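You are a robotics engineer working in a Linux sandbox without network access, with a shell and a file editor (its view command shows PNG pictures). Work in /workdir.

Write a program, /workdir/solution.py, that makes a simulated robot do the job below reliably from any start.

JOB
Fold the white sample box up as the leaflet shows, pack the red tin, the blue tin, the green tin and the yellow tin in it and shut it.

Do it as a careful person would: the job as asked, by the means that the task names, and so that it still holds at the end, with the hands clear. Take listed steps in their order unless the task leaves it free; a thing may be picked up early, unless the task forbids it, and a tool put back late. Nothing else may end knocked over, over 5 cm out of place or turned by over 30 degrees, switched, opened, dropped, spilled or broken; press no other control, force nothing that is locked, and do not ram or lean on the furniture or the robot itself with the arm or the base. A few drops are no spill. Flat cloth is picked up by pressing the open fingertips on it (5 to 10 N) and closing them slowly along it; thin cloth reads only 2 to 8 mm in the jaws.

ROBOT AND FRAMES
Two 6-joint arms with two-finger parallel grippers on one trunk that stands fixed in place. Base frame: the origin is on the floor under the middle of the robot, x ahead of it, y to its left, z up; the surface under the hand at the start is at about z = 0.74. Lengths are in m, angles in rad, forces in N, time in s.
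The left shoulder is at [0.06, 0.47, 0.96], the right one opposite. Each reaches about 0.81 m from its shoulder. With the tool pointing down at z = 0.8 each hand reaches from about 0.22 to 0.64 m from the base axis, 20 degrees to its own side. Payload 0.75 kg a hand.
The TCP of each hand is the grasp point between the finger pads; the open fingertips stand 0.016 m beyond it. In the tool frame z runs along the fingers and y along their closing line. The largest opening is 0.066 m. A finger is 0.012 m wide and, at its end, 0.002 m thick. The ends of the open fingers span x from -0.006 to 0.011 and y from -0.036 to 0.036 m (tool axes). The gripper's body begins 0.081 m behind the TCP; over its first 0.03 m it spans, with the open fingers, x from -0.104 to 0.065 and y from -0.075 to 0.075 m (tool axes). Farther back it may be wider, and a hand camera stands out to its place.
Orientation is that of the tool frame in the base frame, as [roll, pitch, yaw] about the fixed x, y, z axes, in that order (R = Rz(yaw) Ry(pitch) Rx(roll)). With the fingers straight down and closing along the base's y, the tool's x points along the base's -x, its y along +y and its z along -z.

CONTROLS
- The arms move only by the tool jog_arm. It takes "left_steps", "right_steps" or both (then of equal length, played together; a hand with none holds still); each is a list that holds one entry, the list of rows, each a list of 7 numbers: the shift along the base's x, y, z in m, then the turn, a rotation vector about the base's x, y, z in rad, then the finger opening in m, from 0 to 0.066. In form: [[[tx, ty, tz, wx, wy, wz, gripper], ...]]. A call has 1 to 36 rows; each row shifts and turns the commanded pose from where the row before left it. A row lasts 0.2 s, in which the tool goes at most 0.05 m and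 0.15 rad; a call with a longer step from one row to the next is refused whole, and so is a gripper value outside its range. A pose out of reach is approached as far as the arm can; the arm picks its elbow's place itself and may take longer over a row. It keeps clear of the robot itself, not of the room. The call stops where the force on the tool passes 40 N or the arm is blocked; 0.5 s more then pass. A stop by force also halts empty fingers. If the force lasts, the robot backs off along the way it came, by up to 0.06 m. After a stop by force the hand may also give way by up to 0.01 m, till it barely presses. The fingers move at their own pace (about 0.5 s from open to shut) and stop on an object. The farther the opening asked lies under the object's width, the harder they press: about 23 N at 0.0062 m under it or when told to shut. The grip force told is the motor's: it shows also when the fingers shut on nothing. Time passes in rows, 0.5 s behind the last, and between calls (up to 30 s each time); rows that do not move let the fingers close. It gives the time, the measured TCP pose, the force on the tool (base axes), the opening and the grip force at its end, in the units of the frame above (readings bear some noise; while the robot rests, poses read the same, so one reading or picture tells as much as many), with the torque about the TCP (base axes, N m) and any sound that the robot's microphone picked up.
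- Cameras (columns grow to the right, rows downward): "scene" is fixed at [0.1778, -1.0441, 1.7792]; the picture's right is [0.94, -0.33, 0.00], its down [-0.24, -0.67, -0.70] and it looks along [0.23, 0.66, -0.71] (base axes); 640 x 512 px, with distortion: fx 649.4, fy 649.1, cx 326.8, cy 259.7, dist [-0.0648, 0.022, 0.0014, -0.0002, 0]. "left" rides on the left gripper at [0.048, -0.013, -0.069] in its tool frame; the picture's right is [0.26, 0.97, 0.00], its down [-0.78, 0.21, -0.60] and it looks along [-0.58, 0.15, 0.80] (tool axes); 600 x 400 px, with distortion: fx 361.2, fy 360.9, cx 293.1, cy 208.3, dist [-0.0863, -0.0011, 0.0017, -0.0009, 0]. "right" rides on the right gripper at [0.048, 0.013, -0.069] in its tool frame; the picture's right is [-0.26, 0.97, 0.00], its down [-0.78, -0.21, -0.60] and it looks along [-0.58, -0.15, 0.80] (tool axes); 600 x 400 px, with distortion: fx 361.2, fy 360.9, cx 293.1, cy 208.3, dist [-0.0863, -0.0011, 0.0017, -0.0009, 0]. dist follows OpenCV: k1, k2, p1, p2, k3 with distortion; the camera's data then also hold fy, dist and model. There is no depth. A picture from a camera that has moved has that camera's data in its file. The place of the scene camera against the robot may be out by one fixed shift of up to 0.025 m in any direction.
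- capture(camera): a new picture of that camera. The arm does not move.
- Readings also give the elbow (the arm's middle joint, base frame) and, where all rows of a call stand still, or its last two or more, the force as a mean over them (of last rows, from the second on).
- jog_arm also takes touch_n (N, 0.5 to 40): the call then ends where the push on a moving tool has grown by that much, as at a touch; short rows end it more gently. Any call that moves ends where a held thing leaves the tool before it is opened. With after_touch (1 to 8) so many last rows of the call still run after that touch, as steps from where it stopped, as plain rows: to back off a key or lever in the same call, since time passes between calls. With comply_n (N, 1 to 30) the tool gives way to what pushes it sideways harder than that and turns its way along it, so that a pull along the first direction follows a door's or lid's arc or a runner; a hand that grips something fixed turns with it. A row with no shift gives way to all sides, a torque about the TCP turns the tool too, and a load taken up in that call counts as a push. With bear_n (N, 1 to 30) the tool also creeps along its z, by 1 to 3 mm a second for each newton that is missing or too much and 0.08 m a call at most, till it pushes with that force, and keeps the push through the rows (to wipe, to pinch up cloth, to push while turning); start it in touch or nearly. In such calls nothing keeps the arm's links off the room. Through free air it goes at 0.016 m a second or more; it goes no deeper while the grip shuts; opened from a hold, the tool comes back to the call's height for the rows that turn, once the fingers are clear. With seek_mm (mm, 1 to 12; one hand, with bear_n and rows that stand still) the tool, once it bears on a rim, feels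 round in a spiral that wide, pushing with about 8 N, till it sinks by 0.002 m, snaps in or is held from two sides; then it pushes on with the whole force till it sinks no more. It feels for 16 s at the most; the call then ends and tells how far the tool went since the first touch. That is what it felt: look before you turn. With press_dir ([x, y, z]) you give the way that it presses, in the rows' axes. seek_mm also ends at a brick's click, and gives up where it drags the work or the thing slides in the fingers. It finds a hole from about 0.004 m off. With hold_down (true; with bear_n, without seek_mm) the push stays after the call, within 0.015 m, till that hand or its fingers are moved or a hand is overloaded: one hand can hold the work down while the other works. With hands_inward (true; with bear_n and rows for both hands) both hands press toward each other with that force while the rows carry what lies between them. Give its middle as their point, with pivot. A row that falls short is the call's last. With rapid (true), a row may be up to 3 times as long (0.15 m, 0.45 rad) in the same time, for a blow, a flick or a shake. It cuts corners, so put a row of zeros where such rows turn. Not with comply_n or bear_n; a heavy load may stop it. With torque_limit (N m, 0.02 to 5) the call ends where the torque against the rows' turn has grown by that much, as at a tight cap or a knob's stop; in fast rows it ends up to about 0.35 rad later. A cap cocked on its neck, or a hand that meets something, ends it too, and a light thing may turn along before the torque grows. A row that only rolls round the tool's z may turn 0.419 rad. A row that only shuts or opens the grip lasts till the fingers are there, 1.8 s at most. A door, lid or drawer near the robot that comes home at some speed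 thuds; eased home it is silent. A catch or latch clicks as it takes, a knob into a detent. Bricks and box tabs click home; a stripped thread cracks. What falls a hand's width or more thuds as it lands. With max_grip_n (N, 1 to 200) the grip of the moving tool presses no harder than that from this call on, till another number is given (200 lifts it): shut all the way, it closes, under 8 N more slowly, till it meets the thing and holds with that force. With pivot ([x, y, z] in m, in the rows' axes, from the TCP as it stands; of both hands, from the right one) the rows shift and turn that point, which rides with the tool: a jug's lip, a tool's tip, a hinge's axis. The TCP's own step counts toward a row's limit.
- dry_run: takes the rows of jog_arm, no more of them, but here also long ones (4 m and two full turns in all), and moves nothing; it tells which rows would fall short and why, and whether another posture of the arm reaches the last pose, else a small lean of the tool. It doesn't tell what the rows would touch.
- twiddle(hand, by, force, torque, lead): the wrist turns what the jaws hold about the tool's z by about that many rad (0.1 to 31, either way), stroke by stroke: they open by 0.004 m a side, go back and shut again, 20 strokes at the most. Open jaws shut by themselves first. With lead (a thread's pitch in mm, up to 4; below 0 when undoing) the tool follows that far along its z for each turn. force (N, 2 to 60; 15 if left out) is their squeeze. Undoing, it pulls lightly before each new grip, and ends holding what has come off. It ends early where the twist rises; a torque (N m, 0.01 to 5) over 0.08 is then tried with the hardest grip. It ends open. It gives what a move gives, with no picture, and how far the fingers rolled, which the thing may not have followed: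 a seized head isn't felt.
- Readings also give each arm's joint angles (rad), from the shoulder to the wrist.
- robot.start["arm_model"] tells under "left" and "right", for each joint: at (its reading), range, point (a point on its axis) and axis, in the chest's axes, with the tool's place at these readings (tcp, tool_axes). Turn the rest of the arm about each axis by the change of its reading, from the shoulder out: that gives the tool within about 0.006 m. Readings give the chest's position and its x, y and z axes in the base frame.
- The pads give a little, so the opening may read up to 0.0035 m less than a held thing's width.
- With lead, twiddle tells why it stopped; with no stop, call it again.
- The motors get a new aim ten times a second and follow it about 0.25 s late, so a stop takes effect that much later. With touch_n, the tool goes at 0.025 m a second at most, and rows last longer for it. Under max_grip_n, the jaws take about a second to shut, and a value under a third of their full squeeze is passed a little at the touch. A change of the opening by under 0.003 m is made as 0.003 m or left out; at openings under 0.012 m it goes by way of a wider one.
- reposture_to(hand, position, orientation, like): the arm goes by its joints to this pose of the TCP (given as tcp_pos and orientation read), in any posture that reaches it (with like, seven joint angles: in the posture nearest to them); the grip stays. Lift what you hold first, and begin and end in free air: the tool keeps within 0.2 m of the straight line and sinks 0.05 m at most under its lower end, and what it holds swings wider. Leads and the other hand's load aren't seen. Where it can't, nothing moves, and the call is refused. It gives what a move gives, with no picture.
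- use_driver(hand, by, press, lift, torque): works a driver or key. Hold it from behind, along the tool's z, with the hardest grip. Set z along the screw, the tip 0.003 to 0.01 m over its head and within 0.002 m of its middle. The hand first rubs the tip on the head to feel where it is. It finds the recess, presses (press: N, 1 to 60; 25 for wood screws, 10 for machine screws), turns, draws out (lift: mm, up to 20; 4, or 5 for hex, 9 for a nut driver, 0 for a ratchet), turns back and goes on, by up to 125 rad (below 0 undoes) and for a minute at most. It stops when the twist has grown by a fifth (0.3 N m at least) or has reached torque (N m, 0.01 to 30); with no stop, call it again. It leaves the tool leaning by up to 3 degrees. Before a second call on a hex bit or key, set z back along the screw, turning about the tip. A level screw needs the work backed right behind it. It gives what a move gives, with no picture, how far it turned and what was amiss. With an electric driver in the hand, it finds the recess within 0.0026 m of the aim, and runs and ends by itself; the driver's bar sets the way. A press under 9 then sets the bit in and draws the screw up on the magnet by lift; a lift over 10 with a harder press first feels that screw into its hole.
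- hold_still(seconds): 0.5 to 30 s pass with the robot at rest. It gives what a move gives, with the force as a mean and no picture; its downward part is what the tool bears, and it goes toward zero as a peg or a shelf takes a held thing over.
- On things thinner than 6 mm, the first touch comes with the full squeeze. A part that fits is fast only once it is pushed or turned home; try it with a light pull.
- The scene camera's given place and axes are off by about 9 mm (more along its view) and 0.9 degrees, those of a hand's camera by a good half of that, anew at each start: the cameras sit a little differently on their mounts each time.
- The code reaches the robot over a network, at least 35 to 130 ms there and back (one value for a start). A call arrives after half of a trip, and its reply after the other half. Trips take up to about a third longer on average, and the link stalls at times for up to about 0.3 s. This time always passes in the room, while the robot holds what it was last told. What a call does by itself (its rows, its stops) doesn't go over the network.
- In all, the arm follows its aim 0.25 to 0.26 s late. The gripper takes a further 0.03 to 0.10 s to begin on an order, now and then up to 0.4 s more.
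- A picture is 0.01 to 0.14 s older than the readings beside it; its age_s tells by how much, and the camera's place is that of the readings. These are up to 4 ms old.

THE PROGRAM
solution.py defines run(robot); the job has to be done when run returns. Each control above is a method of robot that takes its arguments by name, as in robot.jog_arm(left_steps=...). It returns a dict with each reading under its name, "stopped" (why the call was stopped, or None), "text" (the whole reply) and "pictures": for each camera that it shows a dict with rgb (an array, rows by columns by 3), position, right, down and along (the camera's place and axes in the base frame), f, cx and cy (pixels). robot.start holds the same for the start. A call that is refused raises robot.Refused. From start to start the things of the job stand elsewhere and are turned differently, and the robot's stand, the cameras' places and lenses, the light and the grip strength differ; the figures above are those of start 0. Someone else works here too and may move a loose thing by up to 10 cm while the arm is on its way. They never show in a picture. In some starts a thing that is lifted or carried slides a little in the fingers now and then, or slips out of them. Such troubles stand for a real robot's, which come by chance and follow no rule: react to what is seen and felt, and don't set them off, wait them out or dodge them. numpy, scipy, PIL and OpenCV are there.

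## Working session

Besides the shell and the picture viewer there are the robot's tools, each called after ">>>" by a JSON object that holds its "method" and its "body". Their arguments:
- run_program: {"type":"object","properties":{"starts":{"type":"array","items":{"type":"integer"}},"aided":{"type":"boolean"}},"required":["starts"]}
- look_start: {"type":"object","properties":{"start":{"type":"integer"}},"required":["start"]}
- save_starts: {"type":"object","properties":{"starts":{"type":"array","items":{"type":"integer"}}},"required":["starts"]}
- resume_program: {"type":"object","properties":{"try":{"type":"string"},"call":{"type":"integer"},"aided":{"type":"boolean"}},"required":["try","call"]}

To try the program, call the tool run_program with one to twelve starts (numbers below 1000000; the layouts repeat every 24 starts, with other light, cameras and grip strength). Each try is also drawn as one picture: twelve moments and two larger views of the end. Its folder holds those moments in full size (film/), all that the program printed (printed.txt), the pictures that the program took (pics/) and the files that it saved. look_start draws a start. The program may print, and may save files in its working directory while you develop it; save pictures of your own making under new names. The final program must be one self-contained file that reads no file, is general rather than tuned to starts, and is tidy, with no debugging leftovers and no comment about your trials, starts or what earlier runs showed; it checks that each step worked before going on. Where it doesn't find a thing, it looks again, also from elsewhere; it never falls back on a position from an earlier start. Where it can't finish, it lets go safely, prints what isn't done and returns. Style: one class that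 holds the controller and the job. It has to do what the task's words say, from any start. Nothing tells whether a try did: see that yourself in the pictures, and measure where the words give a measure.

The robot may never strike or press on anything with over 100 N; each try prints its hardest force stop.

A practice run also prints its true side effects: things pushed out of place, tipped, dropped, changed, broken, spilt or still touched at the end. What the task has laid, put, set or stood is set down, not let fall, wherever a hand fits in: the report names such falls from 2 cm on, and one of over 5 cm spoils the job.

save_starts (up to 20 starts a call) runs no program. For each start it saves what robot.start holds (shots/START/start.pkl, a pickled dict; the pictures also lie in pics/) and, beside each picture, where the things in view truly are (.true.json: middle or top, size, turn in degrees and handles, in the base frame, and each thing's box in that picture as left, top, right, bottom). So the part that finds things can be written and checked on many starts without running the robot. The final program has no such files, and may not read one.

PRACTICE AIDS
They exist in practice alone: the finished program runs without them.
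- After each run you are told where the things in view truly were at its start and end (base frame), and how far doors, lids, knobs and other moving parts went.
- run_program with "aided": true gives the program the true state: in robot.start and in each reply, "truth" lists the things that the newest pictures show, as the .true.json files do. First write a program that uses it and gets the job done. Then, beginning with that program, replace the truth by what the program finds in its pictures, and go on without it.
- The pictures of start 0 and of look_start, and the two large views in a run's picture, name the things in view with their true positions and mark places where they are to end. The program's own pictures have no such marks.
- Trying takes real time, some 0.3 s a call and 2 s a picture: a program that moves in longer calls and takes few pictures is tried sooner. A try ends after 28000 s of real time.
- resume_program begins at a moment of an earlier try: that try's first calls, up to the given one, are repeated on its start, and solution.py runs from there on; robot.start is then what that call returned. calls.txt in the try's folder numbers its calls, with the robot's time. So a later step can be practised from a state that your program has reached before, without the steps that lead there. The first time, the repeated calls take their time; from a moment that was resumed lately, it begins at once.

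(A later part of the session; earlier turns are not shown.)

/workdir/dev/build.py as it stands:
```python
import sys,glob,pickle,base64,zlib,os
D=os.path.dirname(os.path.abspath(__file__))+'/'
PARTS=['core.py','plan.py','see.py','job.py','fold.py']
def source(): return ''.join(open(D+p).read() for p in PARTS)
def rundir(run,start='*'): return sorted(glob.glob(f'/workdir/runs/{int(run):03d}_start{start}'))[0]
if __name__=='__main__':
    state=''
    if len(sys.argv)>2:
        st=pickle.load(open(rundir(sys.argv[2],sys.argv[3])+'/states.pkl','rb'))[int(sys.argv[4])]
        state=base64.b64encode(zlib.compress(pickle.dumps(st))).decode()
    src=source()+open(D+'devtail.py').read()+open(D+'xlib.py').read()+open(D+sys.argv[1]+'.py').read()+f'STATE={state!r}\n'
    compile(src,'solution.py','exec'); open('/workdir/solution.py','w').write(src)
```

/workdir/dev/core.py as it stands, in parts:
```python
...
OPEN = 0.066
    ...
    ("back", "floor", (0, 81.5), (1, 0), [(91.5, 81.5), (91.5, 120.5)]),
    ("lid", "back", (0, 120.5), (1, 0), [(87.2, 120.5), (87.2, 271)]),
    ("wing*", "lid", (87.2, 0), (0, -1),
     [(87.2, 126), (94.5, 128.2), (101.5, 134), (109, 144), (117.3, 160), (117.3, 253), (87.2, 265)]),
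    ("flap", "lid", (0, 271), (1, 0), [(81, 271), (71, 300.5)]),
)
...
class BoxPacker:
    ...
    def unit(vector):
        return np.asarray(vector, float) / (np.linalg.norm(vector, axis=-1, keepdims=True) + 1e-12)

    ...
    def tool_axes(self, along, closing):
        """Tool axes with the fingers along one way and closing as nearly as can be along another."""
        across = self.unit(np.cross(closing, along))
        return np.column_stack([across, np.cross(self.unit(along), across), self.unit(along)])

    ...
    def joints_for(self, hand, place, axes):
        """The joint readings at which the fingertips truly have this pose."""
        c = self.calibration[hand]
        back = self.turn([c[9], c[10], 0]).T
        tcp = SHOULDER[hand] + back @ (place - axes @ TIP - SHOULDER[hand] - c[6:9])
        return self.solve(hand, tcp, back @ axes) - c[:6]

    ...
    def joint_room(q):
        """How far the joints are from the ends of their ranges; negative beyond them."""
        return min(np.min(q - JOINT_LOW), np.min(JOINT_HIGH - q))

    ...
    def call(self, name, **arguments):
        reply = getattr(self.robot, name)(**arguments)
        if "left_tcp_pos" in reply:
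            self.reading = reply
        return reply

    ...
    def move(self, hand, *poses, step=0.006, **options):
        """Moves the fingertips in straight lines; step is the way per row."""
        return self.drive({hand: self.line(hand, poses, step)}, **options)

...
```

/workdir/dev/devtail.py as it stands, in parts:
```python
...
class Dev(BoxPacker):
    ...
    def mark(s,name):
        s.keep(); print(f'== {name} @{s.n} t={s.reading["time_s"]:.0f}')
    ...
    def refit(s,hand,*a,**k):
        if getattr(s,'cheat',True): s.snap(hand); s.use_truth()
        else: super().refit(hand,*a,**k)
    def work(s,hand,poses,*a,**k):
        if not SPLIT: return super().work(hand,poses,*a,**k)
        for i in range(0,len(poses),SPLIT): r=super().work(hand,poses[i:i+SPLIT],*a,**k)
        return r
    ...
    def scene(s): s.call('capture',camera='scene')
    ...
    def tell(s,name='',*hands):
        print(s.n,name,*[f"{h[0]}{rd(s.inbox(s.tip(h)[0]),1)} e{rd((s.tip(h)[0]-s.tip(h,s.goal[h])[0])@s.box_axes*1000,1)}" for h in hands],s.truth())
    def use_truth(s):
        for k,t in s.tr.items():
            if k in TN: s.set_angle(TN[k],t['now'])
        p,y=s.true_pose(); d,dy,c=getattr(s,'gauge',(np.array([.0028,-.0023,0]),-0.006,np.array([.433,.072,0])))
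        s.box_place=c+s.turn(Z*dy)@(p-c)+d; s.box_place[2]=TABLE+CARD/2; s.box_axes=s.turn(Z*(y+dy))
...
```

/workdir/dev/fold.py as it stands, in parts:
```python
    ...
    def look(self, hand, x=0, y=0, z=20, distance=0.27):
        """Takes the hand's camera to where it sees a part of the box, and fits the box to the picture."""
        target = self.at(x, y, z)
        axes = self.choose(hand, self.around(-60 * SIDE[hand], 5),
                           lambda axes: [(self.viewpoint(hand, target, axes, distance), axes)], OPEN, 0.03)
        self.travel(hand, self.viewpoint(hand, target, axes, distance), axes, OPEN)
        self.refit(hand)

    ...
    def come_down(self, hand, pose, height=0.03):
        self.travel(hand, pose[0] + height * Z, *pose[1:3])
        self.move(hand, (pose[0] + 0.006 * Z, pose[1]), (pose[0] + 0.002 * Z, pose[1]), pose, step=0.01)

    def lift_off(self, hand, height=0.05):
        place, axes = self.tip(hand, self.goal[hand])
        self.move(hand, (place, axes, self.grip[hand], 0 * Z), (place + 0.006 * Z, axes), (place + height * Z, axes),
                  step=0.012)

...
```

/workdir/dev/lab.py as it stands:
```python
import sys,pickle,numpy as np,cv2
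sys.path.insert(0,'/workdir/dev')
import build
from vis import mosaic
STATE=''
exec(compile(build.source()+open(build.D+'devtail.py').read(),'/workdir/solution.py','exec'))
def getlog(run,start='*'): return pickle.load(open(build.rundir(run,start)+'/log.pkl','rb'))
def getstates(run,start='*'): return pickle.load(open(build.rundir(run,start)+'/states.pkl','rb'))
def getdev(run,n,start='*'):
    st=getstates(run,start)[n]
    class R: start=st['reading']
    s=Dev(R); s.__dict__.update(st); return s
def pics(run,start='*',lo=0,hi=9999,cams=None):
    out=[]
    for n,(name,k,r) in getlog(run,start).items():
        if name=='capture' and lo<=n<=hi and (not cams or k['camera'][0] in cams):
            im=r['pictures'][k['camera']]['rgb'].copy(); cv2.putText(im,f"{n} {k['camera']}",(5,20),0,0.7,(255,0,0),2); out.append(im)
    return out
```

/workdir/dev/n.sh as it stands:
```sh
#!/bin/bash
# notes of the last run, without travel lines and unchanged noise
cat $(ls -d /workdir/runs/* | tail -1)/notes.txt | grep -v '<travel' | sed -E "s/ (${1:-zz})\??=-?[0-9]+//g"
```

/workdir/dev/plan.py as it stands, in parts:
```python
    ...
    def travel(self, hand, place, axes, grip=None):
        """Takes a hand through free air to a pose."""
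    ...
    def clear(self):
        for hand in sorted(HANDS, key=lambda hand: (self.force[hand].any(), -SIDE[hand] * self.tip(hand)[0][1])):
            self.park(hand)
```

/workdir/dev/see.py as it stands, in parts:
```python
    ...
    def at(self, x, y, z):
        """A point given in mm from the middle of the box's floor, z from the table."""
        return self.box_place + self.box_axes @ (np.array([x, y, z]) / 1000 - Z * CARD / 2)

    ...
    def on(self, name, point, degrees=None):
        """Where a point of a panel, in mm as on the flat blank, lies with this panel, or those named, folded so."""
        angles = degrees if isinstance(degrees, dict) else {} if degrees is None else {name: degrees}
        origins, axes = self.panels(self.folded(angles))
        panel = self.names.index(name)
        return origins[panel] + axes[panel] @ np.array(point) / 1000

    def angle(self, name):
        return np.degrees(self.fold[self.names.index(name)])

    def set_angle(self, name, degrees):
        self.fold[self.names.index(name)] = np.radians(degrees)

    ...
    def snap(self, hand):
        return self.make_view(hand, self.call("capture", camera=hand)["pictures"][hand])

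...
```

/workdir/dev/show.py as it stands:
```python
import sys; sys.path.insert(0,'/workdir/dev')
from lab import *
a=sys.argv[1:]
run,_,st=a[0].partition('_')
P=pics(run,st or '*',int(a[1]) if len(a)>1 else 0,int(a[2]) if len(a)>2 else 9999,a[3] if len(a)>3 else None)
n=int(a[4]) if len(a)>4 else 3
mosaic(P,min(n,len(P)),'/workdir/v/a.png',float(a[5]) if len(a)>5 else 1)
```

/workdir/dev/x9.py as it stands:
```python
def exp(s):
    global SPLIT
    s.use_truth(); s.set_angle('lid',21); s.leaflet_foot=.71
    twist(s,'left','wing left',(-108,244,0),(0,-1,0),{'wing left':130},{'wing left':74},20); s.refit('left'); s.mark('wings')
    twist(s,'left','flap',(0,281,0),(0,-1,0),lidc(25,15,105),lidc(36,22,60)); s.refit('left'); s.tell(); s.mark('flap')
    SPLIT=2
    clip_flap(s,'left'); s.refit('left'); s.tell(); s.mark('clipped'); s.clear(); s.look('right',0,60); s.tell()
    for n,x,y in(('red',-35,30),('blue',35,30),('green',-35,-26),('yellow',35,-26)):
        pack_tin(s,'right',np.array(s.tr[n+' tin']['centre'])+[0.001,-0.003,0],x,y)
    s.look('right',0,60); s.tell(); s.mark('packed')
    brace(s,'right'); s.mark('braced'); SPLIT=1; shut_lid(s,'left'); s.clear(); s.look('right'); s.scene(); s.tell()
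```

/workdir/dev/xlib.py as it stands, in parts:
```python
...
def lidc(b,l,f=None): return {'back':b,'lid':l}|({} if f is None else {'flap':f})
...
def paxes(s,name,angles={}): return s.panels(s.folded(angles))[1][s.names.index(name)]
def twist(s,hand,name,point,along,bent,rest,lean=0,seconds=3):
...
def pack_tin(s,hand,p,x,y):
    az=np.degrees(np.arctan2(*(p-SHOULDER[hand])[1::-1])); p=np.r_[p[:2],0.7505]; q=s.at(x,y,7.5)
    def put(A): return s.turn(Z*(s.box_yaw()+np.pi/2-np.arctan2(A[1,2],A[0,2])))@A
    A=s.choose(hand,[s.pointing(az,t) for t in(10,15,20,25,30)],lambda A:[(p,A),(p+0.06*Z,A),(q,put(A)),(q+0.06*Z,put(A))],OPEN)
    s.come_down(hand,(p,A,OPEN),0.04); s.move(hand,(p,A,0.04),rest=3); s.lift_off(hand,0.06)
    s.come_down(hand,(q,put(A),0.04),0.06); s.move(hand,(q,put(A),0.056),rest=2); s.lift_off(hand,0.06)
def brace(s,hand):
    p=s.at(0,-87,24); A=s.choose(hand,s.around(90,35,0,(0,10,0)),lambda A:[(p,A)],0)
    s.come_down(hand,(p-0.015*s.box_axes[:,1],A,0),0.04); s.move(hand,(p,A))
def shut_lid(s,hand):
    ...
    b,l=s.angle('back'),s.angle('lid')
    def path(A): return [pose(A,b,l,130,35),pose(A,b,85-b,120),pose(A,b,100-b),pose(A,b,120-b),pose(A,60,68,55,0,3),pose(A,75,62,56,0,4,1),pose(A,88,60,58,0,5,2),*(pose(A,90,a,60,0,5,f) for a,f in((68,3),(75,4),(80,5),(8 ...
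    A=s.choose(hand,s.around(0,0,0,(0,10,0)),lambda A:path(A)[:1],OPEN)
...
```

View /workdir/runs/042_start7/film.png

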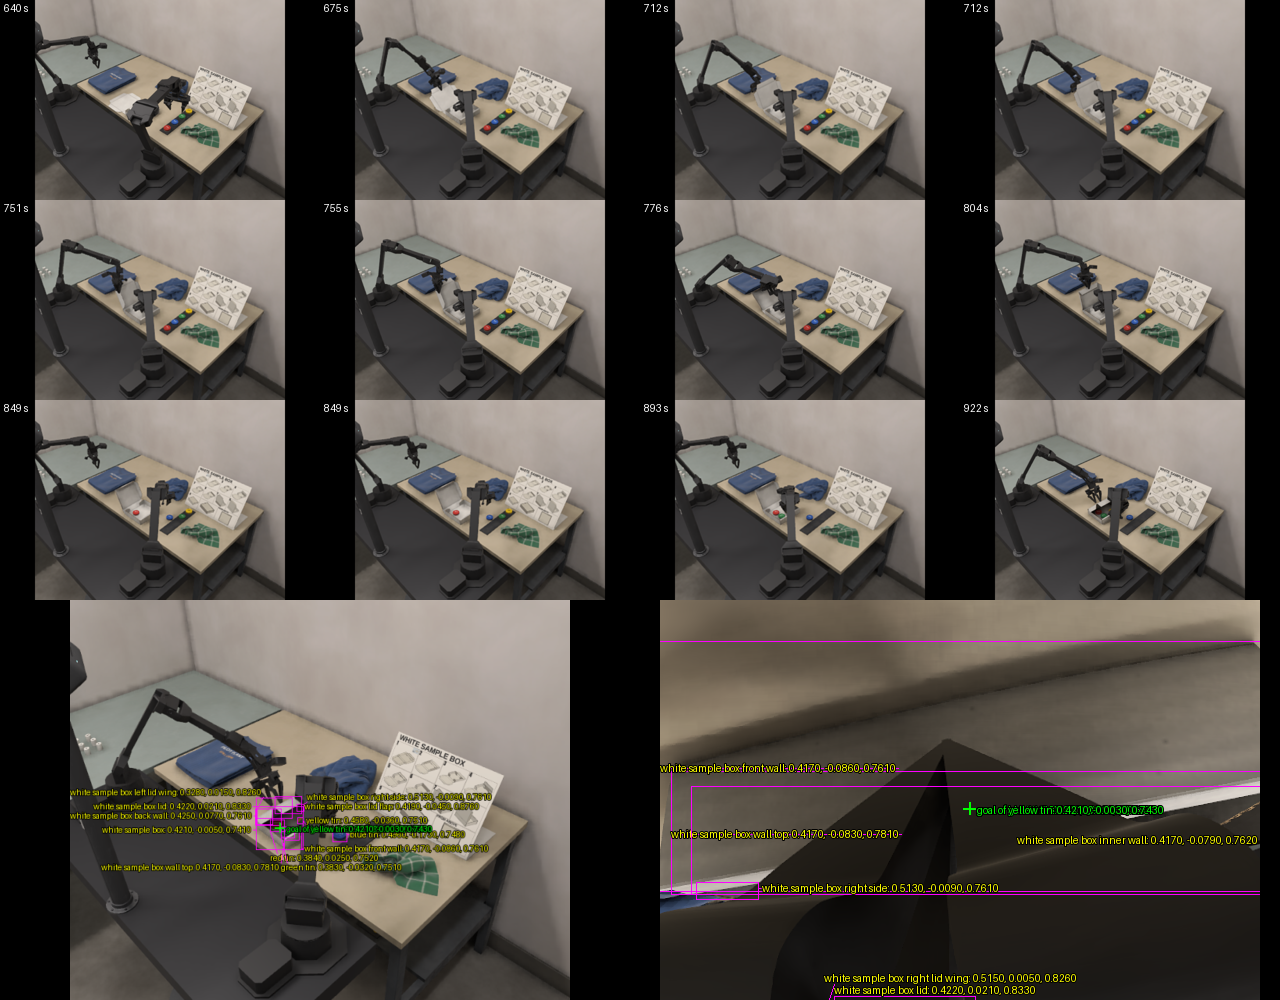

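```bash
cd /workdir
python3 - <<'E'
p='dev/xlib.py'; s=open(p).read()
s+='''def clip(s,hand,name,point,slant,seconds=6):
    k=s.names.index(name); hinge,axis=s.creases[k]; hinge=hinge*1000; out=np.cross(Z,axis)
    spot=hinge+axis*(axis@(np.array(point)-hinge))
    def pose(A,f,d,off=0,c={},g=None):
        c=c|{name:f}
        near,far=s.on('lid',spot-d*out-Z*(1.5+off),c),s.on(name,spot+22*out-Z*(1.5+off),c)
        h=paxes(s,'lid',c)@axis; across=s.unit(far-near); n=np.cross(h,across)
        along=n*np.cos(np.radians(slant))-np.sign(h[2])*h*np.sin(np.radians(slant))
        B=s.tool_axes(along,across*A[1,1]); corner=0.0047*B[:,0]*np.sign(B[:,0]@n)*(slant>0)
        return (near+far)/2-corner,B,min(np.linalg.norm(far-near),OPEN) if g is None else g
    f=s.angle(name); up={} if slant else {'lid':80-s.angle('back')}
    def path(A):
        p,B,g=pose(A,f,8,12)
        return [(p-0.03*B[:,2],B,g),(p,B,g),pose(A,f,8,0),pose(A,f,8,0,up),*(pose(A,a,np.interp(a,[f,150],[8,22]),0,up) for a in np.linspace(f,165,9)[1:]),pose(A,175,22,0,up,0)]
    A=max((np.eye(3),-np.eye(3)),key=lambda A:min(s.joint_room(s.joints_for(hand,*p[:2])) for p in path(A))); P=path(A)
    s.travel(hand,*P[0]); s.work(hand,P[1:],0.006); s.call('hold_still',seconds=seconds); s.snap(hand); s.scene()
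    p,B,_=P[-1]; s.move(hand,(p,B,0.02),(p,B,0.02),*(pose(A,a,18,6,up) for a in(140,115,90)),P[0],step=0.01); s.set_angle(name,93)
'''
s=s.replace("""    s.come_down(hand,(p,A,OPEN),0.04); s.move(hand,(p,A,0.04),rest=3); s.lift_off(hand,0.06)
    s.come_down(hand,(q,put(A),0.04),0.06); s.move""","""    s.come_down(hand,(p,A,OPEN),0.04); s.move(hand,(p,A,0.04),rest=3)
    s.move(hand,(p+0.012*Z,A),(p+[0,0.03,0.02],A),(s.at(x,-120,54),put(A)),(s.at(x,-40,54),put(A)),(q+0.028*Z,put(A)),(q+0.004*Z,put(A)),(q,put(A)),step=0.012); s.move""")
open(p,'w').write(s)
open('dev/x9.py','w').write('''def exp(s):
    global SPLIT
    s.use_truth(); s.set_angle('lid',20); s.leaflet_foot=.71
    SPLIT=3
    clip(s,'left','wing left',(0,238,0),65,6); s.refit('left'); s.tell()
    clip(s,'left','wing right',(0,238,0),65,3); s.refit('left'); s.tell(); s.mark('wings'); SPLIT=0
    twist(s,'left','flap',(0,281,0),(0,-1,0),lidc(25,15,105),lidc(36,22,60),seconds=1); s.refit('left'); s.tell(); s.mark('flap')
    SPLIT=3
    clip(s,'left','flap',(0,0,0),0,6); s.refit('left'); s.tell(); s.mark('clipped'); s.clear(); s.look('right',0,60); s.tell()
    for n,x,y in(('red',-35,30),('blue',35,30),('green',-35,-26),('yellow',35,-26)):
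        pack_tin(s,'right',np.array(s.tr[n+' tin']['centre'])+[0.001,-0.003,0],x,y)
    s.look('right',0,60); s.tell(); s.mark('packed')
    brace(s,'right'); s.mark('braced'); SPLIT=1; shut_lid(s,'left'); s.clear(); s.look('right'); s.scene(); s.tell()
''')
E
python3 dev/build.py x9 42 7 309 && python3 dev/fake.py 2>&1 | grep -e why -e Unf -e '!!' -e Error -e ==
```

```text
   !! joint room left [-0.7501  0.0154  2.4114 -1.8215  0.2415  1.5208]
   !! joint room left [-0.8023  0.0225  2.3585 -1.0722  0.1178  0.5044]
   !! joint room left [-0.8073  0.0367  2.3225 -0.2636  0.1352 -0.4277]
   !! joint room left [-0.8326  0.0471  2.2828  0.2388  0.2325 -1.1325]
   !! joint room left [-0.8326  0.0471  2.2828  0.2388  0.2325 -1.1325]
== wings @329 t=37
== flap @337 t=55
== clipped @347 t=77
== packed @376 t=162
== braced @379 t=169
```

```bash
cd /workdir && sed -i "s/up={} if slant else {'lid':80-s.angle('back')}/up={'lid':82-s.angle('back')}/" dev/xlib.py && sed -i "s/(0,238,0),65,6/(0,240,0),74,6/; s/(0,238,0),65,3/(0,240,0),74,3/" dev/x9.py && python3 dev/build.py x9 42 7 309 && python3 dev/fake.py 2>&1 | grep -e why -e Unf -e '!!' -e Error -e ==
```

```text
== wings @327 t=35
== flap @336 t=56
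== clipped @346 t=79
== packed @375 t=164
== braced @378 t=171
```

>>> {"method": "resume_program", "body": {"try": "042_start7", "call": 309, "aided": true}}

```text
start 7: the program ran to its end; ended at 1002 s after 104 calls; force stops 0; side effects: none; picture: runs/043_start7/film.png
truly, at the start (base frame, m): white sample box middle [0.433, 0.072, 0.741], turned 1.0 degrees; red tin middle [0.402, -0.24, 0.754], turned -100.0 degrees; white sample box inside top [0.433, 0.074, 0.743], turned 1.0 degrees; blue tin middle [0.479, -0.237, 0.754], turned -91.0 degrees; green tin middle [0.557, -0.234, 0.754], turned -82.0 degrees; yellow tin middle [0.635, -0.231, 0.754], turned -73.0 degrees; white sample box left side middle [0.321, 0.07, 0.741], turned to 0.0 degrees (shut 90.0, open 0.0); tin carrier middle [0.518, -0.235, 0.743], turned -88.0 degrees; green cloth middle [0.51, -0.414, 0.758], its own corners [[0.488, -0.306, 0.741], [0.493, -0.423, 0.745], [0.501, -0.579, 0.741], [0.6, -0.346, 0.741]], 38% lying open; white sample box left front ear middle [0.324, -0.032, 0.741], turned to -0.0 degrees (shut 90.0, open 0.0); white sample box left back ear middle [0.32, 0.17, 0.741], turned to 0.0 degrees (shut 90.0, open 0.0); white sample box front wall middle [0.435, -0.029, 0.741], turned to -0.0 degrees (shut 90.0, open 0.0); white sample box wall top middle [0.436, -0.052, 0.741], turned to -0.0 degrees (shut 90.0, open 0.0); white sample box back wall middle [0.43, 0.174, 0.741], turned to -0.0 degrees (shut 90.0, open 0.0); white sample box inner wall middle [0.436, -0.074, 0.741], turned to -0.0 degrees (shut 90.0, open 0.0); white sample box right side middle [0.544, 0.075, 0.741], turned to 0.0 degrees (shut 90.0, open 0.0)
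truly, at the end (base frame, m): white sample box middle [0.405, 0.011, 0.741], turned 1.0 degrees; red tin middle [0.369, 0.036, 0.751], turned -43.0 degrees; white sample box inside top [0.405, 0.012, 0.743], turned 1.0 degrees; blue tin middle [0.437, 0.039, 0.751], turned -28.0 degrees; green tin middle [0.371, -0.02, 0.751], turned -16.0 degrees; yellow tin middle [0.438, -0.02, 0.751], turned -4.0 degrees; white sample box lid flap middle [0.405, 0.057, 0.911], turned to 100.4 degrees (shut 90.0, open 0.0); white sample box wall top middle [0.406, -0.068, 0.781], turned to 82.5 degrees (shut 90.0, open 0.0); white sample box left lid wing middle [0.321, 0.078, 0.844], turned to 102.2 degrees (shut 90.0, open 0.0); white sample box inner wall middle [0.406, -0.064, 0.762], turned to 96.4 degrees (shut 90.0, open 0.0); white sample box front wall middle [0.406, -0.071, 0.761], turned to 89.3 degrees (shut 90.0, open 0.0); white sample box lid middle [0.404, 0.093, 0.846], turned to 55.0 degrees (shut 90.0, open 0.0); white sample box left side middle [0.314, 0.01, 0.761], turned to 89.6 degrees (shut 90.0, open 0.0); white sample box right lid wing middle [0.489, 0.079, 0.844], turned to 97.9 degrees (shut 90.0, open 0.0); white sample box left back ear middle [0.335, 0.09, 0.761], turned to 86.4 degrees (shut 90.0, open 0.0); white sample box right side middle [0.497, 0.012, 0.761], turned to 90.0 degrees (shut 90.0, open 0.0)
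truly, parts that move: white sample box left side turns from 90 (shut) to 0 (open) degrees: 0 at the start, 0 to 89.8 on the way, 89.6 at the end; white sample box left front ear turns from 90 (shut) to 0 (open) degrees: -0 at the start, -0 to -0 on the way, -0 at the end; white sample box left back ear turns from 90 (shut) to 0 (open) degrees: 0 at the start, 0 to 90.8 on the way, 86.4 at the end; white sample box front wall turns from 90 (shut) to 0 (open) degrees: -0 at the start, -0 to 90.6 on the way, 89.3 at the end; white sample box wall top turns from 90 (shut) to 0 (open) degrees: -0 at the start, -0 to 82.5 on the way, 82.5 at the end; white sample box back wall turns from 90 (shut) to 0 (open) degrees: -0 at the start, -0 to 90.7 on the way, 52.5 at the end; white sample box inner wall turns from 90 (shut) to 0 (open) degrees: -0 at the start, -0 to 96.4 on the way, 96.4 at the end; white sample box right side turns from 90 (shut) to 0 (open) degrees: 0 at the start, 0 to 90.1 on the way, 90 at the end
313 STOP stopped in row 3 (left hand): the held thing left the tool; the commanded pose is now the measured one
322  box [407, 6, 741] y-1 t0 sL=90 feL?=90 beL=86 front=89 rim=82 back=46 inner=96 sR=90 wL=102 flap=-1 lid=29 wR?=73 beR?=86 feR?=90
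326 STOP stopped in row 3 (left hand): the held thing left the tool; the commanded pose is now the measured one
335  box [403, 8, 741] y0 t0 sL=90 feL?=90 beL=86 front=89 rim=82 back=46 inner=96 sR=90 wL?=102 flap=-1 lid?=33 wR=98 beR=86 feR?=90
== wings @335 t=814
344  box [404, 9, 741] y0 t0 sL=90 feL?=90 beL=83 front=89 rim=82 back=31 inner?=96 sR=90 wL=102 flap=54 lid=27 wR?=98 beR=84 feR?=90
== flap @344 t=832
355  box [404, 8, 741] y0 t0 sL=90 feL?=90 beL=84 front=89 rim=82 back=32 inner?=96 sR=90 wL=102 flap=100 lid=34 wR=98 beR?=84 feR?=90
== clipped @355 t=868
360  box [403, 8, 741] y0 t0 sL=90 feL?=90 beL=84 front=89 rim=82 back=32 inner=96 sR?=90 wL=102 flap=100 lid=34 wR=98 beR?=84 feR?=90
386  box [403, 8, 741] y0 t0 sL=90 feL?=90 beL=84 front=89 rim=82 back=32 inner=96 sR?=90 wL=102 flap=100 lid=34 wR=98 beR?=84 feR?=90
== packed @386 t=956
== braced @389 t=963
413  box [405, 11, 741] y1 t0 sL=90 feL?=90 beL=86 front=89 rim=82 back?=52 inner=96 sR=90 wL=102 flap=100 lid=55 wR=98 beR?=91 feR?=90
== end @413 t=1002
```

```bash
cd /workdir; dev/n.sh 'sL|sR|feL|feR|front|rim|inner' | cut -c1-180 | awk -F: '($1>=309 && $1<=321)||$1>=388'; python3 dev/show.py 43 385 420 lrs 3 1
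```

```text
311: l[-92, 118, 147] e[-1, 0, 0] g27 F12 r[-1, 13, 4] e[0, 4, 2] g0 F21 box [404, 6, 741] y0 t0 beL=86 back=49 wL=73 flap=-1 lid=33 wR?=73 beR=86 <work
312: l[-85, 115, 147] e[-3, -2, 0] g24 F11 r[-1, 13, 4] e[0, 4, 2] g0 F22 box [404, 6, 741] y0 t0 beL=86 back=49 wL=101 flap=-1 lid=34 wR?=73 beR=86 <work
313: l[-81, 117, 146] e[-8, -3, -1] g14 F4 r[-1, 13, 5] e[1, 4, 3] g0 F3 box [405, 6, 741] y0 t0 beL=86 back=47 wL=128 flap=-1 lid=37 wR?=73 beR=86 <work
314: box [405, 6, 741] y0 t0 beL=86 back=47 wL=128 flap=-1 lid=36 wR?=73 beR=86 <take_over
315: box [405, 6, 742] y0 t0 beL=86 back=48 wL=128 flap=-1 lid=36 wR?=73 beR=86 <take_over
316: l[-79, 118, 146] e[-6, -2, -1] g14 F11 r[0, 13, 4] e[1, 4, 2] g0 F20 box [406, 6, 741] y-1 t0 beL=86 back=48 wL=128 flap=-1 lid=36 wR?=73 beR=86 <work
317: l[-76, 122, 146] e[-6, -3, 0] g3 F16 r[0, 13, 4] e[2, 4, 2] g0 F21 box [406, 6, 741] y-1 t0 beL=86 back=48 wL=172 flap=-1 lid=36 wR?=73 beR=86 <work
318: box [406, 6, 741] y-1 t0 beL=86 back=48 wL=172 flap=-1 lid=36 wR?=73 beR=86 <clip
321: l[-104, 178, 157] e[-2, 0, -2] g42 F12 box [407, 6, 741] y-1 t0 beL=86 back=46 wL=102 flap=-1 lid?=36 wR?=73 beR=86 <clip
388: r[0, -102, 26] e[0, 0, 2] g0 F14 box [403, 8, 741] y0 t0 beL=84 back=32 wL?=102 flap?=100 lid=34 wR?=98 beR=84 <come_down
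389: r[0, -88, 25] e[0, -1, 1] g0 F15 box [403, 8, 741] y0 t0 beL=84 back=32 wL?=102 flap?=100 lid=34 wR?=98 beR=84 <brace
391: l[0, 147, 116] e[0, 0, 1] g66 F11 r[1, -86, 25] e[1, 1, 1] g0 F10 box [403, 10, 741] y0 t0 beL?=84 back=43 wL=102 flap=100 lid=42 wR=98 beR?=84 <work
392: l[-1, 124, 51] e[-1, -1, 1] g66 F11 r[1, -86, 25] e[1, 1, 1] g0 F9 box [403, 10, 741] y0 t0 beL=86 back=52 wL=102 flap?=100 lid=45 wR=98 beR=87 <work
393: l[0, 104, 43] e[0, -1, 1] g66 F13 r[1, -86, 25] e[1, 1, 1] g0 F8 box [403, 10, 741] y0 t0 beL=87 back=64 wL=102 flap?=100 lid=50 wR=98 beR=88 <work
394: l[-2, 80, 51] e[-2, -3, 0] g66 F12 r[1, -86, 25] e[1, 1, 1] g0 F7 box [403, 10, 741] y1 t0 beL=88 back=75 wL=102 flap?=100 lid=53 wR=98 beR=88 <work
395: l[-1, 69, 49] e[-1, 0, -2] g66 F11 r[2, -85, 26] e[2, 2, 2] g0 F10 box [404, 10, 741] y1 t0 beL=89 back=86 wL=102 flap=100 lid=50 wR=98 beR=89 <work
396: l[0, 60, 45] e[0, 3, -4] g66 F12 r[3, -87, 25] e[3, 0, 1] g0 F10 box [405, 8, 741] y0 t0 beL=90 back=91 wL=102 flap=100 lid=59 wR=98 beR=90 <work
397: l[1, 57, 41] e[1, 3, -4] g66 F21 r[3, -87, 25] e[3, 0, 1] g0 F11 box [405, 8, 742] y0 t0 beL=90 back=91 wL=102 flap=100 lid=70 wR=98 beR=90 <work
398: l[0, 54, 37] e[0, 2, -4] g66 F20 r[3, -87, 25] e[3, 0, 1] g0 F10 box [405, 8, 741] y1 t0 beL=90 back=91 wL=102 flap=100 lid=78 wR=98 beR=90 <work
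399: l[-1, 53, 35] e[-1, 1, -4] g66 F17 r[3, -87, 25] e[3, 0, 1] g0 F9 box [405, 8, 741] y1 t0 beL=90 back=91 wL=102 flap=100 lid=83 wR=98 beR=90 <work
400: l[-1, 52, 32] e[-1, -1, -4] g66 F18 r[3, -87, 25] e[3, 0, 1] g0 F9 box [405, 8, 741] y1 t0 beL=90 back=91 wL=102 flap=100 lid=88 wR=98 beR=90 <work
401: l[-2, 53, 31] e[-2, -1, -3] g66 F21 r[3, -87, 25] e[3, 0, 1] g0 F9 box [404, 9, 741] y1 t0 beL=90 back=91 wL=102 flap=100 lid=92 wR=98 beR=90 <work
402: box [404, 9, 741] y1 t0 beL=91 back=91 wL=102 flap=100 lid=92 wR=98 beR=91 <shut_lid
406: l[-1, 52, 31] e[-1, -1, -3] g66 F5 r[3, -87, 24] e[3, 0, 0] g0 F5 box [405, 9, 741] y1 t0 beL?=91 back=91 wL?=102 flap?=100 lid=92 wR=98 beR?=91 <work
407: l[0, 62, 45] e[0, -2, 1] g66 F19 box [405, 11, 741] y1 t0 beL?=91 back=86 wL?=102 flap?=100 lid=83 wR=98 beR?=91 <shut_lid
408: l[1, 64, 93] e[1, 0, -1] g66 F8 box [405, 11, 741] y1 t0 beL?=91 back=74 wL?=102 flap?=100 lid=63 wR=98 beR?=91 <lift_off
```

View /workdir/v/a.png

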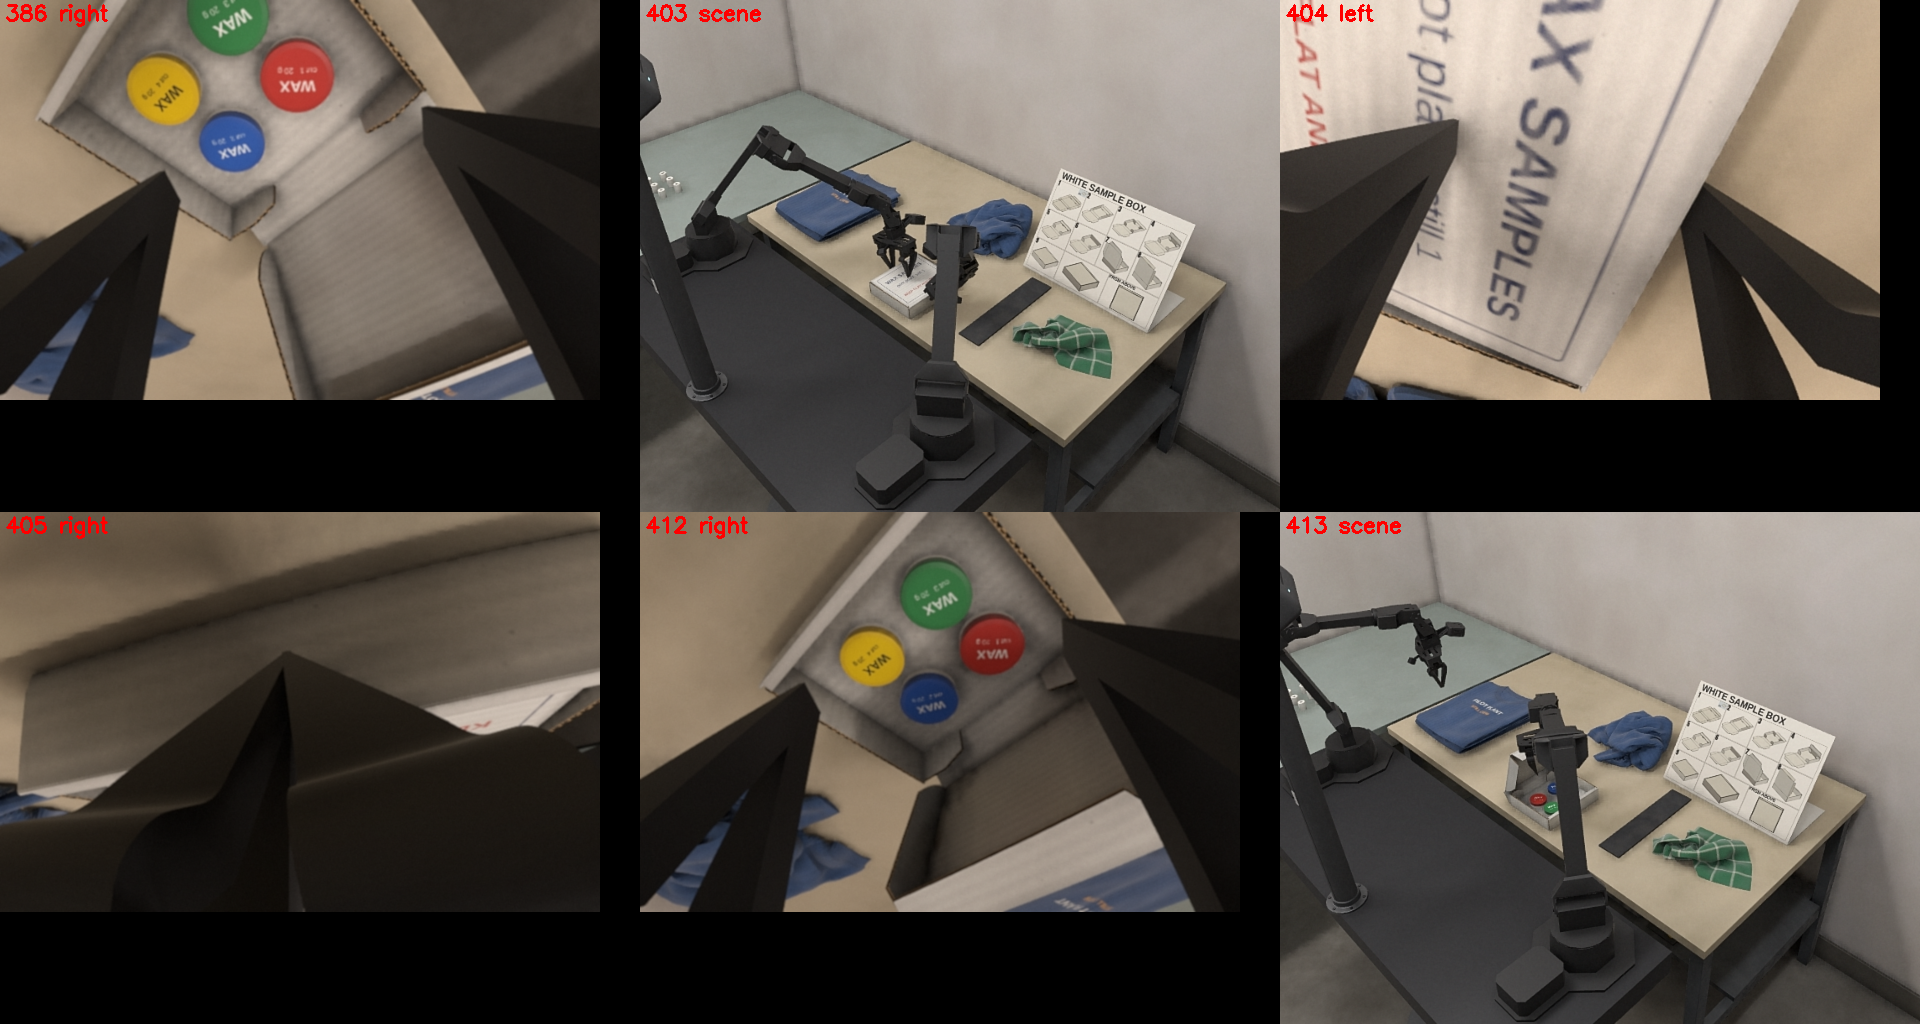

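```bash
cd /workdir && ls v | head -50; ls runs/003*/pics runs/004*/pics runs/005*/pics 2>/dev/null | head -60; grep -l leaflet runs/00[3-6]*/*.txt 2>/dev/null; python3 - <<'E'
import sys; sys.path.insert(0,'dev')
from lab import *
L=getlog(43)
for n in(401,402,406,407):
    r=L[n][2]
    print(n,r['text'][:200].replace('\n',' | '))
for t in L[402][2]['truth']: print({k:v for k,v in t.items() if k!='box'})
E
```

```text
a.png
m0.png
m1.png
m2.png
m3.png
runs/003_start0/pics:
000_left.json
000_left.png
000_right.json
000_right.png
000_scene.json
000_scene.png
002_right.json
002_right.png
004_right.json
004_right.png
007_right.json
007_right.png
010_left.json
010_left.png
013_left.json
013_left.png
015_left.json
015_left.png
016_scene.json
016_scene.png

runs/004_start12/pics:
000_left.json
000_left.png
000_right.json
000_right.png
000_scene.json
000_scene.png
004_right.json
004_right.png
006_right.json
006_right.png
008_right.json
008_right.png
011_right.json
011_right.png
013_right.json
013_right.png
016_right.json
016_right.png
018_right.json
018_right.png
021_right.json
021_right.png
023_right.json
023_right.png
026_right.json
026_right.png
028_right.json
028_right.png
031_right.json
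031_right.png
033_right.json
033_right.png
036_right.json
036_right.png
040_left.json
040_left.png
042_left.json
runs/003_start0/printed.txt
401 time_s: 982.1 | left_tcp_pos: [0.4092, 0.0694, 0.7876] | left_orientation: [-2.887, -0.051, -3.136] | left_wrist_force: [-11.2, 15.5, 9.1] | left_wrist_torque: [-0.46, -0.21, 0.08] | left_grip_width: 0.0657 | lef
402 time_s: 986.7 | left_tcp_pos: [0.4094, 0.0691, 0.7878] | left_orientation: [-2.892, -0.049, 3.141] | left_wrist_force: [-5.6, 11.3, 11.0] | left_mean force: [-7.08, 12.08, 9.57] | left_wrist_torque: [-0.52, -0.
406 time_s: 987.9 | left_tcp_pos: [0.4094, 0.0691, 0.7878] | left_orientation: [-2.894, -0.049, 3.14] | left_wrist_force: [-2.3, 2.4, 3.3] | left_wrist_torque: [-0.1, 0.0, -0.04] | left_grip_width: 0.0655 | left_grip
407 time_s: 989.0 | left_tcp_pos: [0.4103, 0.0787, 0.8023] | left_orientation: [-2.885, -0.043, 3.137] | left_wrist_force: [13.0, -12.9, -4.8] | left_wrist_torque: [0.05, 0.03, -0.01] | left_grip_width: 0.0658 | left
{'name': 'white sample box', 'centre': [0.404, 0.009, 0.741], 'size': [0.183, 0.163, 0.003], 'yaw': 1.0, 'tilt': 0, 'foot_top_z': [0.74, 0.743]}
{'name': 'red tin', 'centre': [0.368, 0.034, 0.751], 'size': [0.048, 0.048, 0.017], 'yaw': -43.0, 'tilt': 0, 'foot_top_z': [0.743, 0.76]}
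{'name': 'white sample box inside', 'top': [0.404, 0.011, 0.743], 'size': [0.156, 0.126], 'yaw': 1.0}
{'name': 'blue tin', 'centre': [0.437, 0.037, 0.751], 'size': [0.048, 0.048, 0.017], 'yaw': -28.0, 'tilt': 0, 'foot_top_z': [0.743, 0.76]}
{'name': 'green tin', 'centre': [0.371, -0.022, 0.751], 'size': [0.048, 0.048, 0.017], 'yaw': -16.0, 'tilt': 0, 'foot_top_z': [0.743, 0.76]}
{'name': 'yellow tin', 'centre': [0.438, -0.021, 0.751], 'size': [0.048, 0.048, 0.017], 'yaw': -4.0, 'tilt': 0, 'foot_top_z': [0.743, 0.76]}
{'name': 'white sample box wall top', 'centre': [0.406, -0.069, 0.781], 'moves': 'turns', 'axis': [-1.0, -0.02, 0.0], 'pivot': [0.406, -0.072, 0.78], 'now': 82.5, 'shut_open': [90.0, 0.0]}
{'name': 'white sample box front wall', 'centre': [0.406, -0.072, 0.761], 'moves': 'turns', 'axis': [-1.0, -0.02, 0.0], 'pivot': [0.406, -0.073, 0.741], 'now': 90.6, 'shut_open': [90.0, 0.0]}
{'name': 'white sample box inner wall', 'centre': [0.406, -0.065, 0.762], 'handles': [[0.406, -0.065, 0.751]], 'moves': 'turns', 'axis': [-1.0, -0.02, 0.0], 'pivot': [0.406, -0.065, 0.781], 'now': 96.4, 'shut_open': [90.0, 0.0]}
{'name': 'white sample box lid flap', 'centre': [0.406, -0.059, 0.758], 'handles': [[0.406, -0.058, 0.751]], 'moves': 'turns', 'axis': [1.0, 0.02, 0.0], 'pivot': [0.406, -0.063, 0.773], 'now': 100.4, 'shut_open': [90.0, 0.0]}
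{'name': 'white sample box back wall', 'centre': [0.403, 0.09, 0.761], 'moves': 'turns', 'axis': [1.0, 0.02, 0.0], 'pivot': [0.403, 0.091, 0.741], 'now': 90.7, 'shut_open': [90.0, 0.0]}
{'name': 'white sample box lid', 'centre': [0.404, 0.013, 0.777], 'moves': 'turns', 'axis': [1.0, 0.02, 0.0], 'pivot': [0.403, 0.09, 0.78], 'now': 92.0, 'shut_open': [90.0, 0.0]}
{'name': 'white sample box right back ear', 'centre': [0.472, 0.088, 0.761], 'handles': [[0.456, 0.087, 0.757]], 'moves': 'turns', 'axis': [0.0, 0.0, 1.0], 'pivot': [0.495, 0.089, 0.762], 'now': 90.8, 'shut_open': [90.0, 0.0]}
{'name': 'white sample box left back ear', 'centre': [0.334, 0.086, 0.761], 'handles': [[0.35, 0.086, 0.753]], 'moves': 'turns', 'axis': [0.01, 0.0, -1.0], 'pivot': [0.312, 0.086, 0.762], 'now': 90.8, 'shut_open': [90.0, 0.0]}
{'name': 'white sample box right lid wing', 'centre': [0.489, 0.013, 0.762], 'handles': [[0.488, 0.005, 0.754]], 'moves': 'turns', 'axis': [-0.02, 1.0, 0.05], 'pivot': [0.491, 0.015, 0.777], 'now': 97.9, 'shut_open': [90.0, 0.0]}
{'name': 'white sample box left lid wing', 'centre': [0.321, 0.01, 0.762], 'handles': [[0.322, 0.002, 0.754]], 'moves': 'turns', 'axis': [0.02, -1.0, -0.05], 'pivot': [0.317, 0.012, 0.777], 'now': 102.2, 'shut_open': [90.0, 0.0]}
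```

```bash
cd /workdir && python3 - <<'E'
import cv2,numpy as np
ims=[cv2.imread(f'runs/003_start0/pics/{n}_right.png') for n in('002','004','007')]
ims=[cv2.resize(i,None,fx=1.6,fy=1.6,interpolation=cv2.INTER_CUBIC) for i in ims]
cv2.imwrite('v/a.png',np.vstack([np.hstack(ims[:2]),np.hstack([ims[2],0*ims[2]])]))
E
```

```text
(no output)
```

View /workdir/v/a.png

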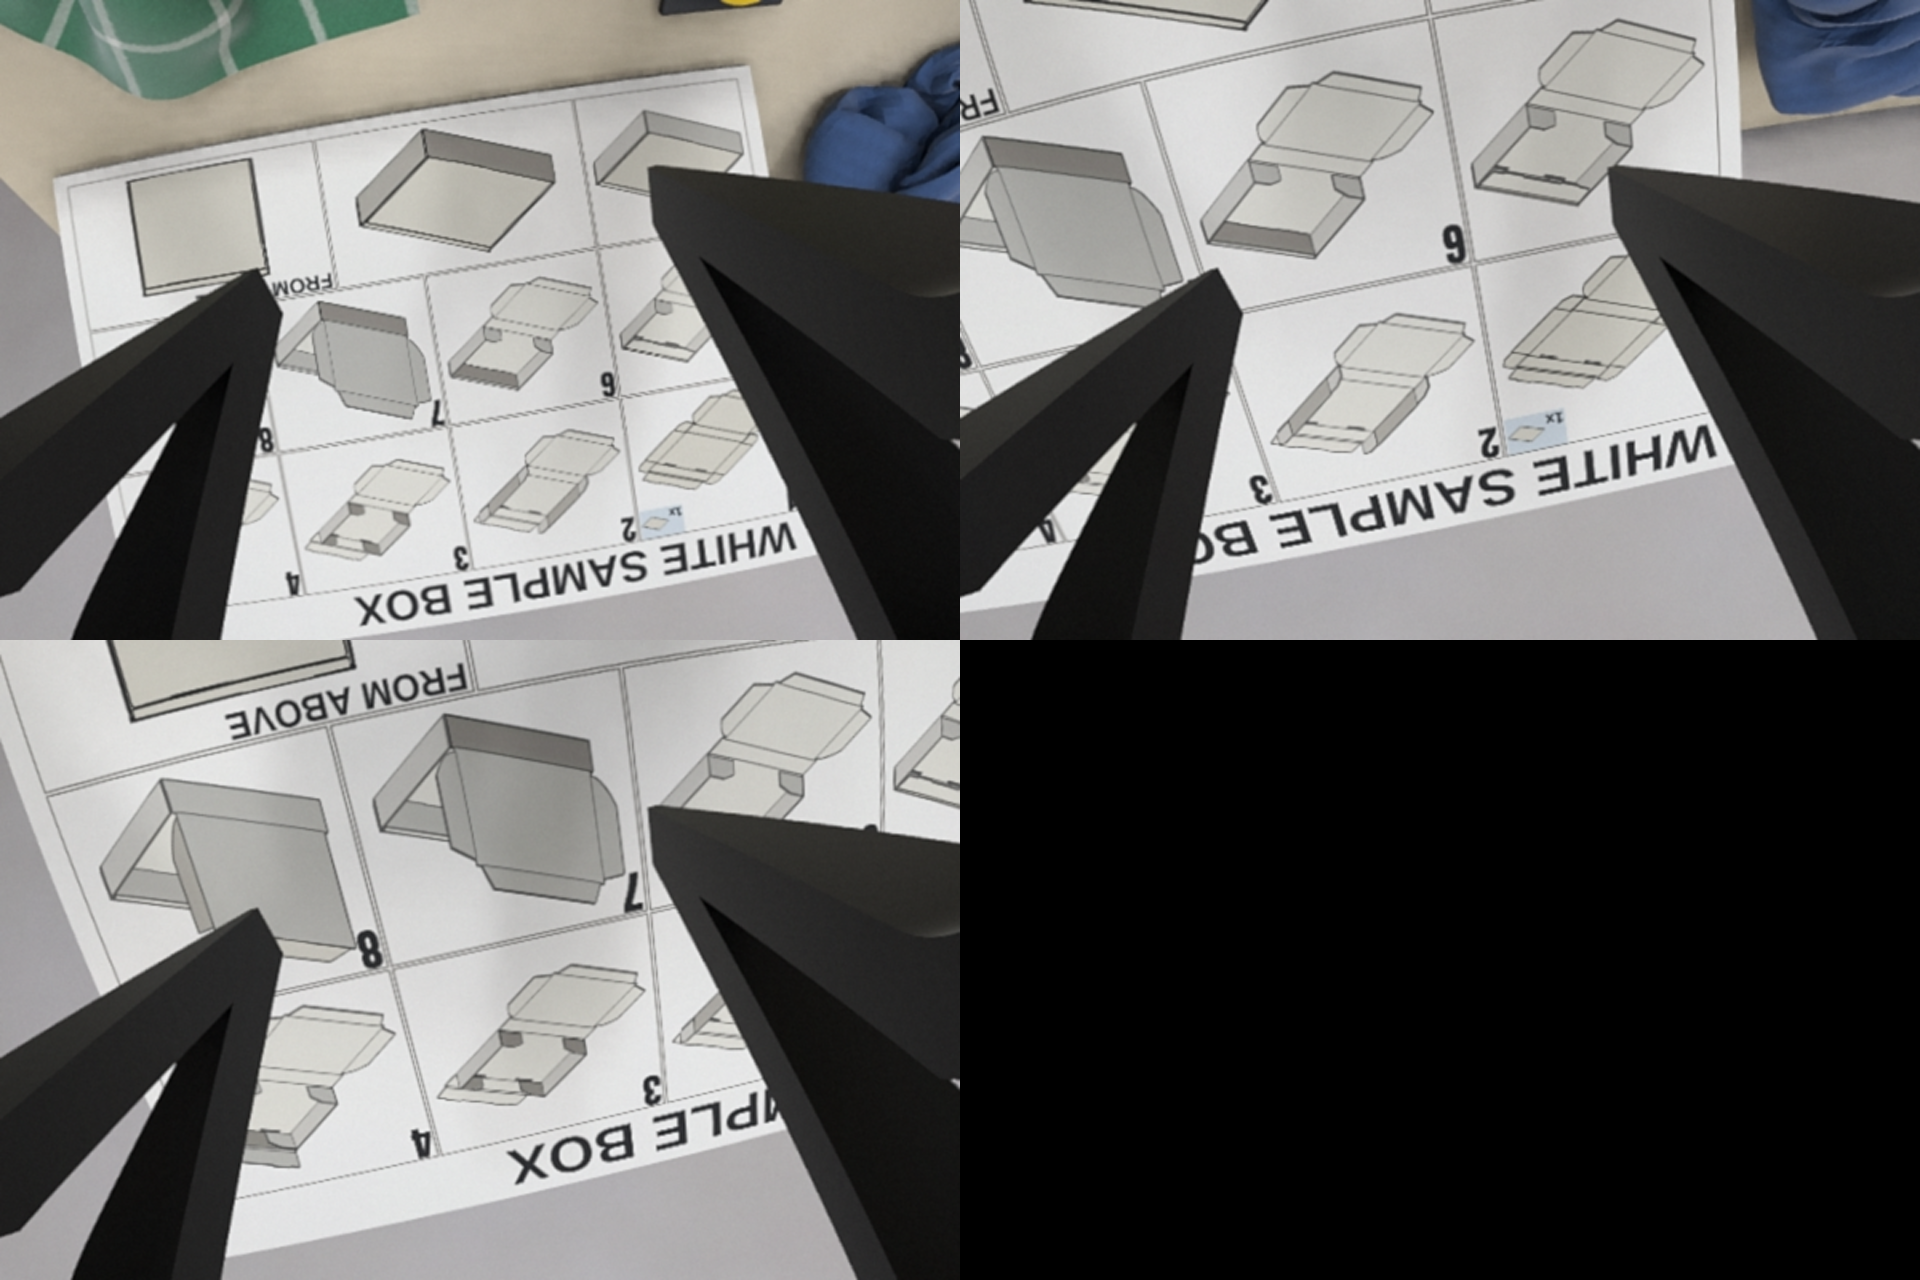

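```bash
cd /workdir && python3 - <<'E'
p='dev/core.py'; s=open(p).read()
s=s.replace('[(87.2, 120.5), (87.2, 271)]','[(87.2, 120.5), (87.2, 271), (80, 274)]').replace('(0, 271), (1, 0), [(81, 271), (71, 300.5)]','(0, 274), (1, 0), [(80, 274), (71, 300.5)]')
open(p,'w').write(s)
p='dev/xlib.py'; s=open(p).read()
s=s.replace("spot+22*out","spot+20*out")
s=s.replace("s.work(hand,P[1:],0.006); s.call('hold_still',seconds=seconds); s.snap(hand); s.scene()\n    p,B,_=P[-1]; s.move(hand,(p,B,0.02)","s.work(hand,P[1:],0.006); s.call('hold_still',seconds=seconds)\n    p,B,_=P[-1]; s.move(hand,(p,B,0.02)")
s=s.replace("for a,f in((68,3),(75,4),(80,5),(85,6),(90,8))","for a,f in((68,2),(75,2),(80,2),(83,2),(86,2),(88,3),(90,4),(90,8))")
open(p,'w').write(s)
open('dev/x9.py','w').write('''def exp(s):
    global SPLIT
    s.use_truth(); SPLIT=0
    clip(s,'left','flap',(0,0,0),0,0.5); s.refit('left'); s.tell(); s.mark('clipped'); s.clear()
    brace(s,'right'); s.mark('braced'); SPLIT=1; shut_lid(s,'left'); s.clear(); s.look('right'); s.scene(); s.tell()
''')
E
python3 dev/build.py x9 43 7 344 && python3 dev/fake.py 2>&1 | grep -e why -e Unf -e '!!' -e Error -e ==
```

```text
== clipped @349 t=21
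== braced @355 t=38
```

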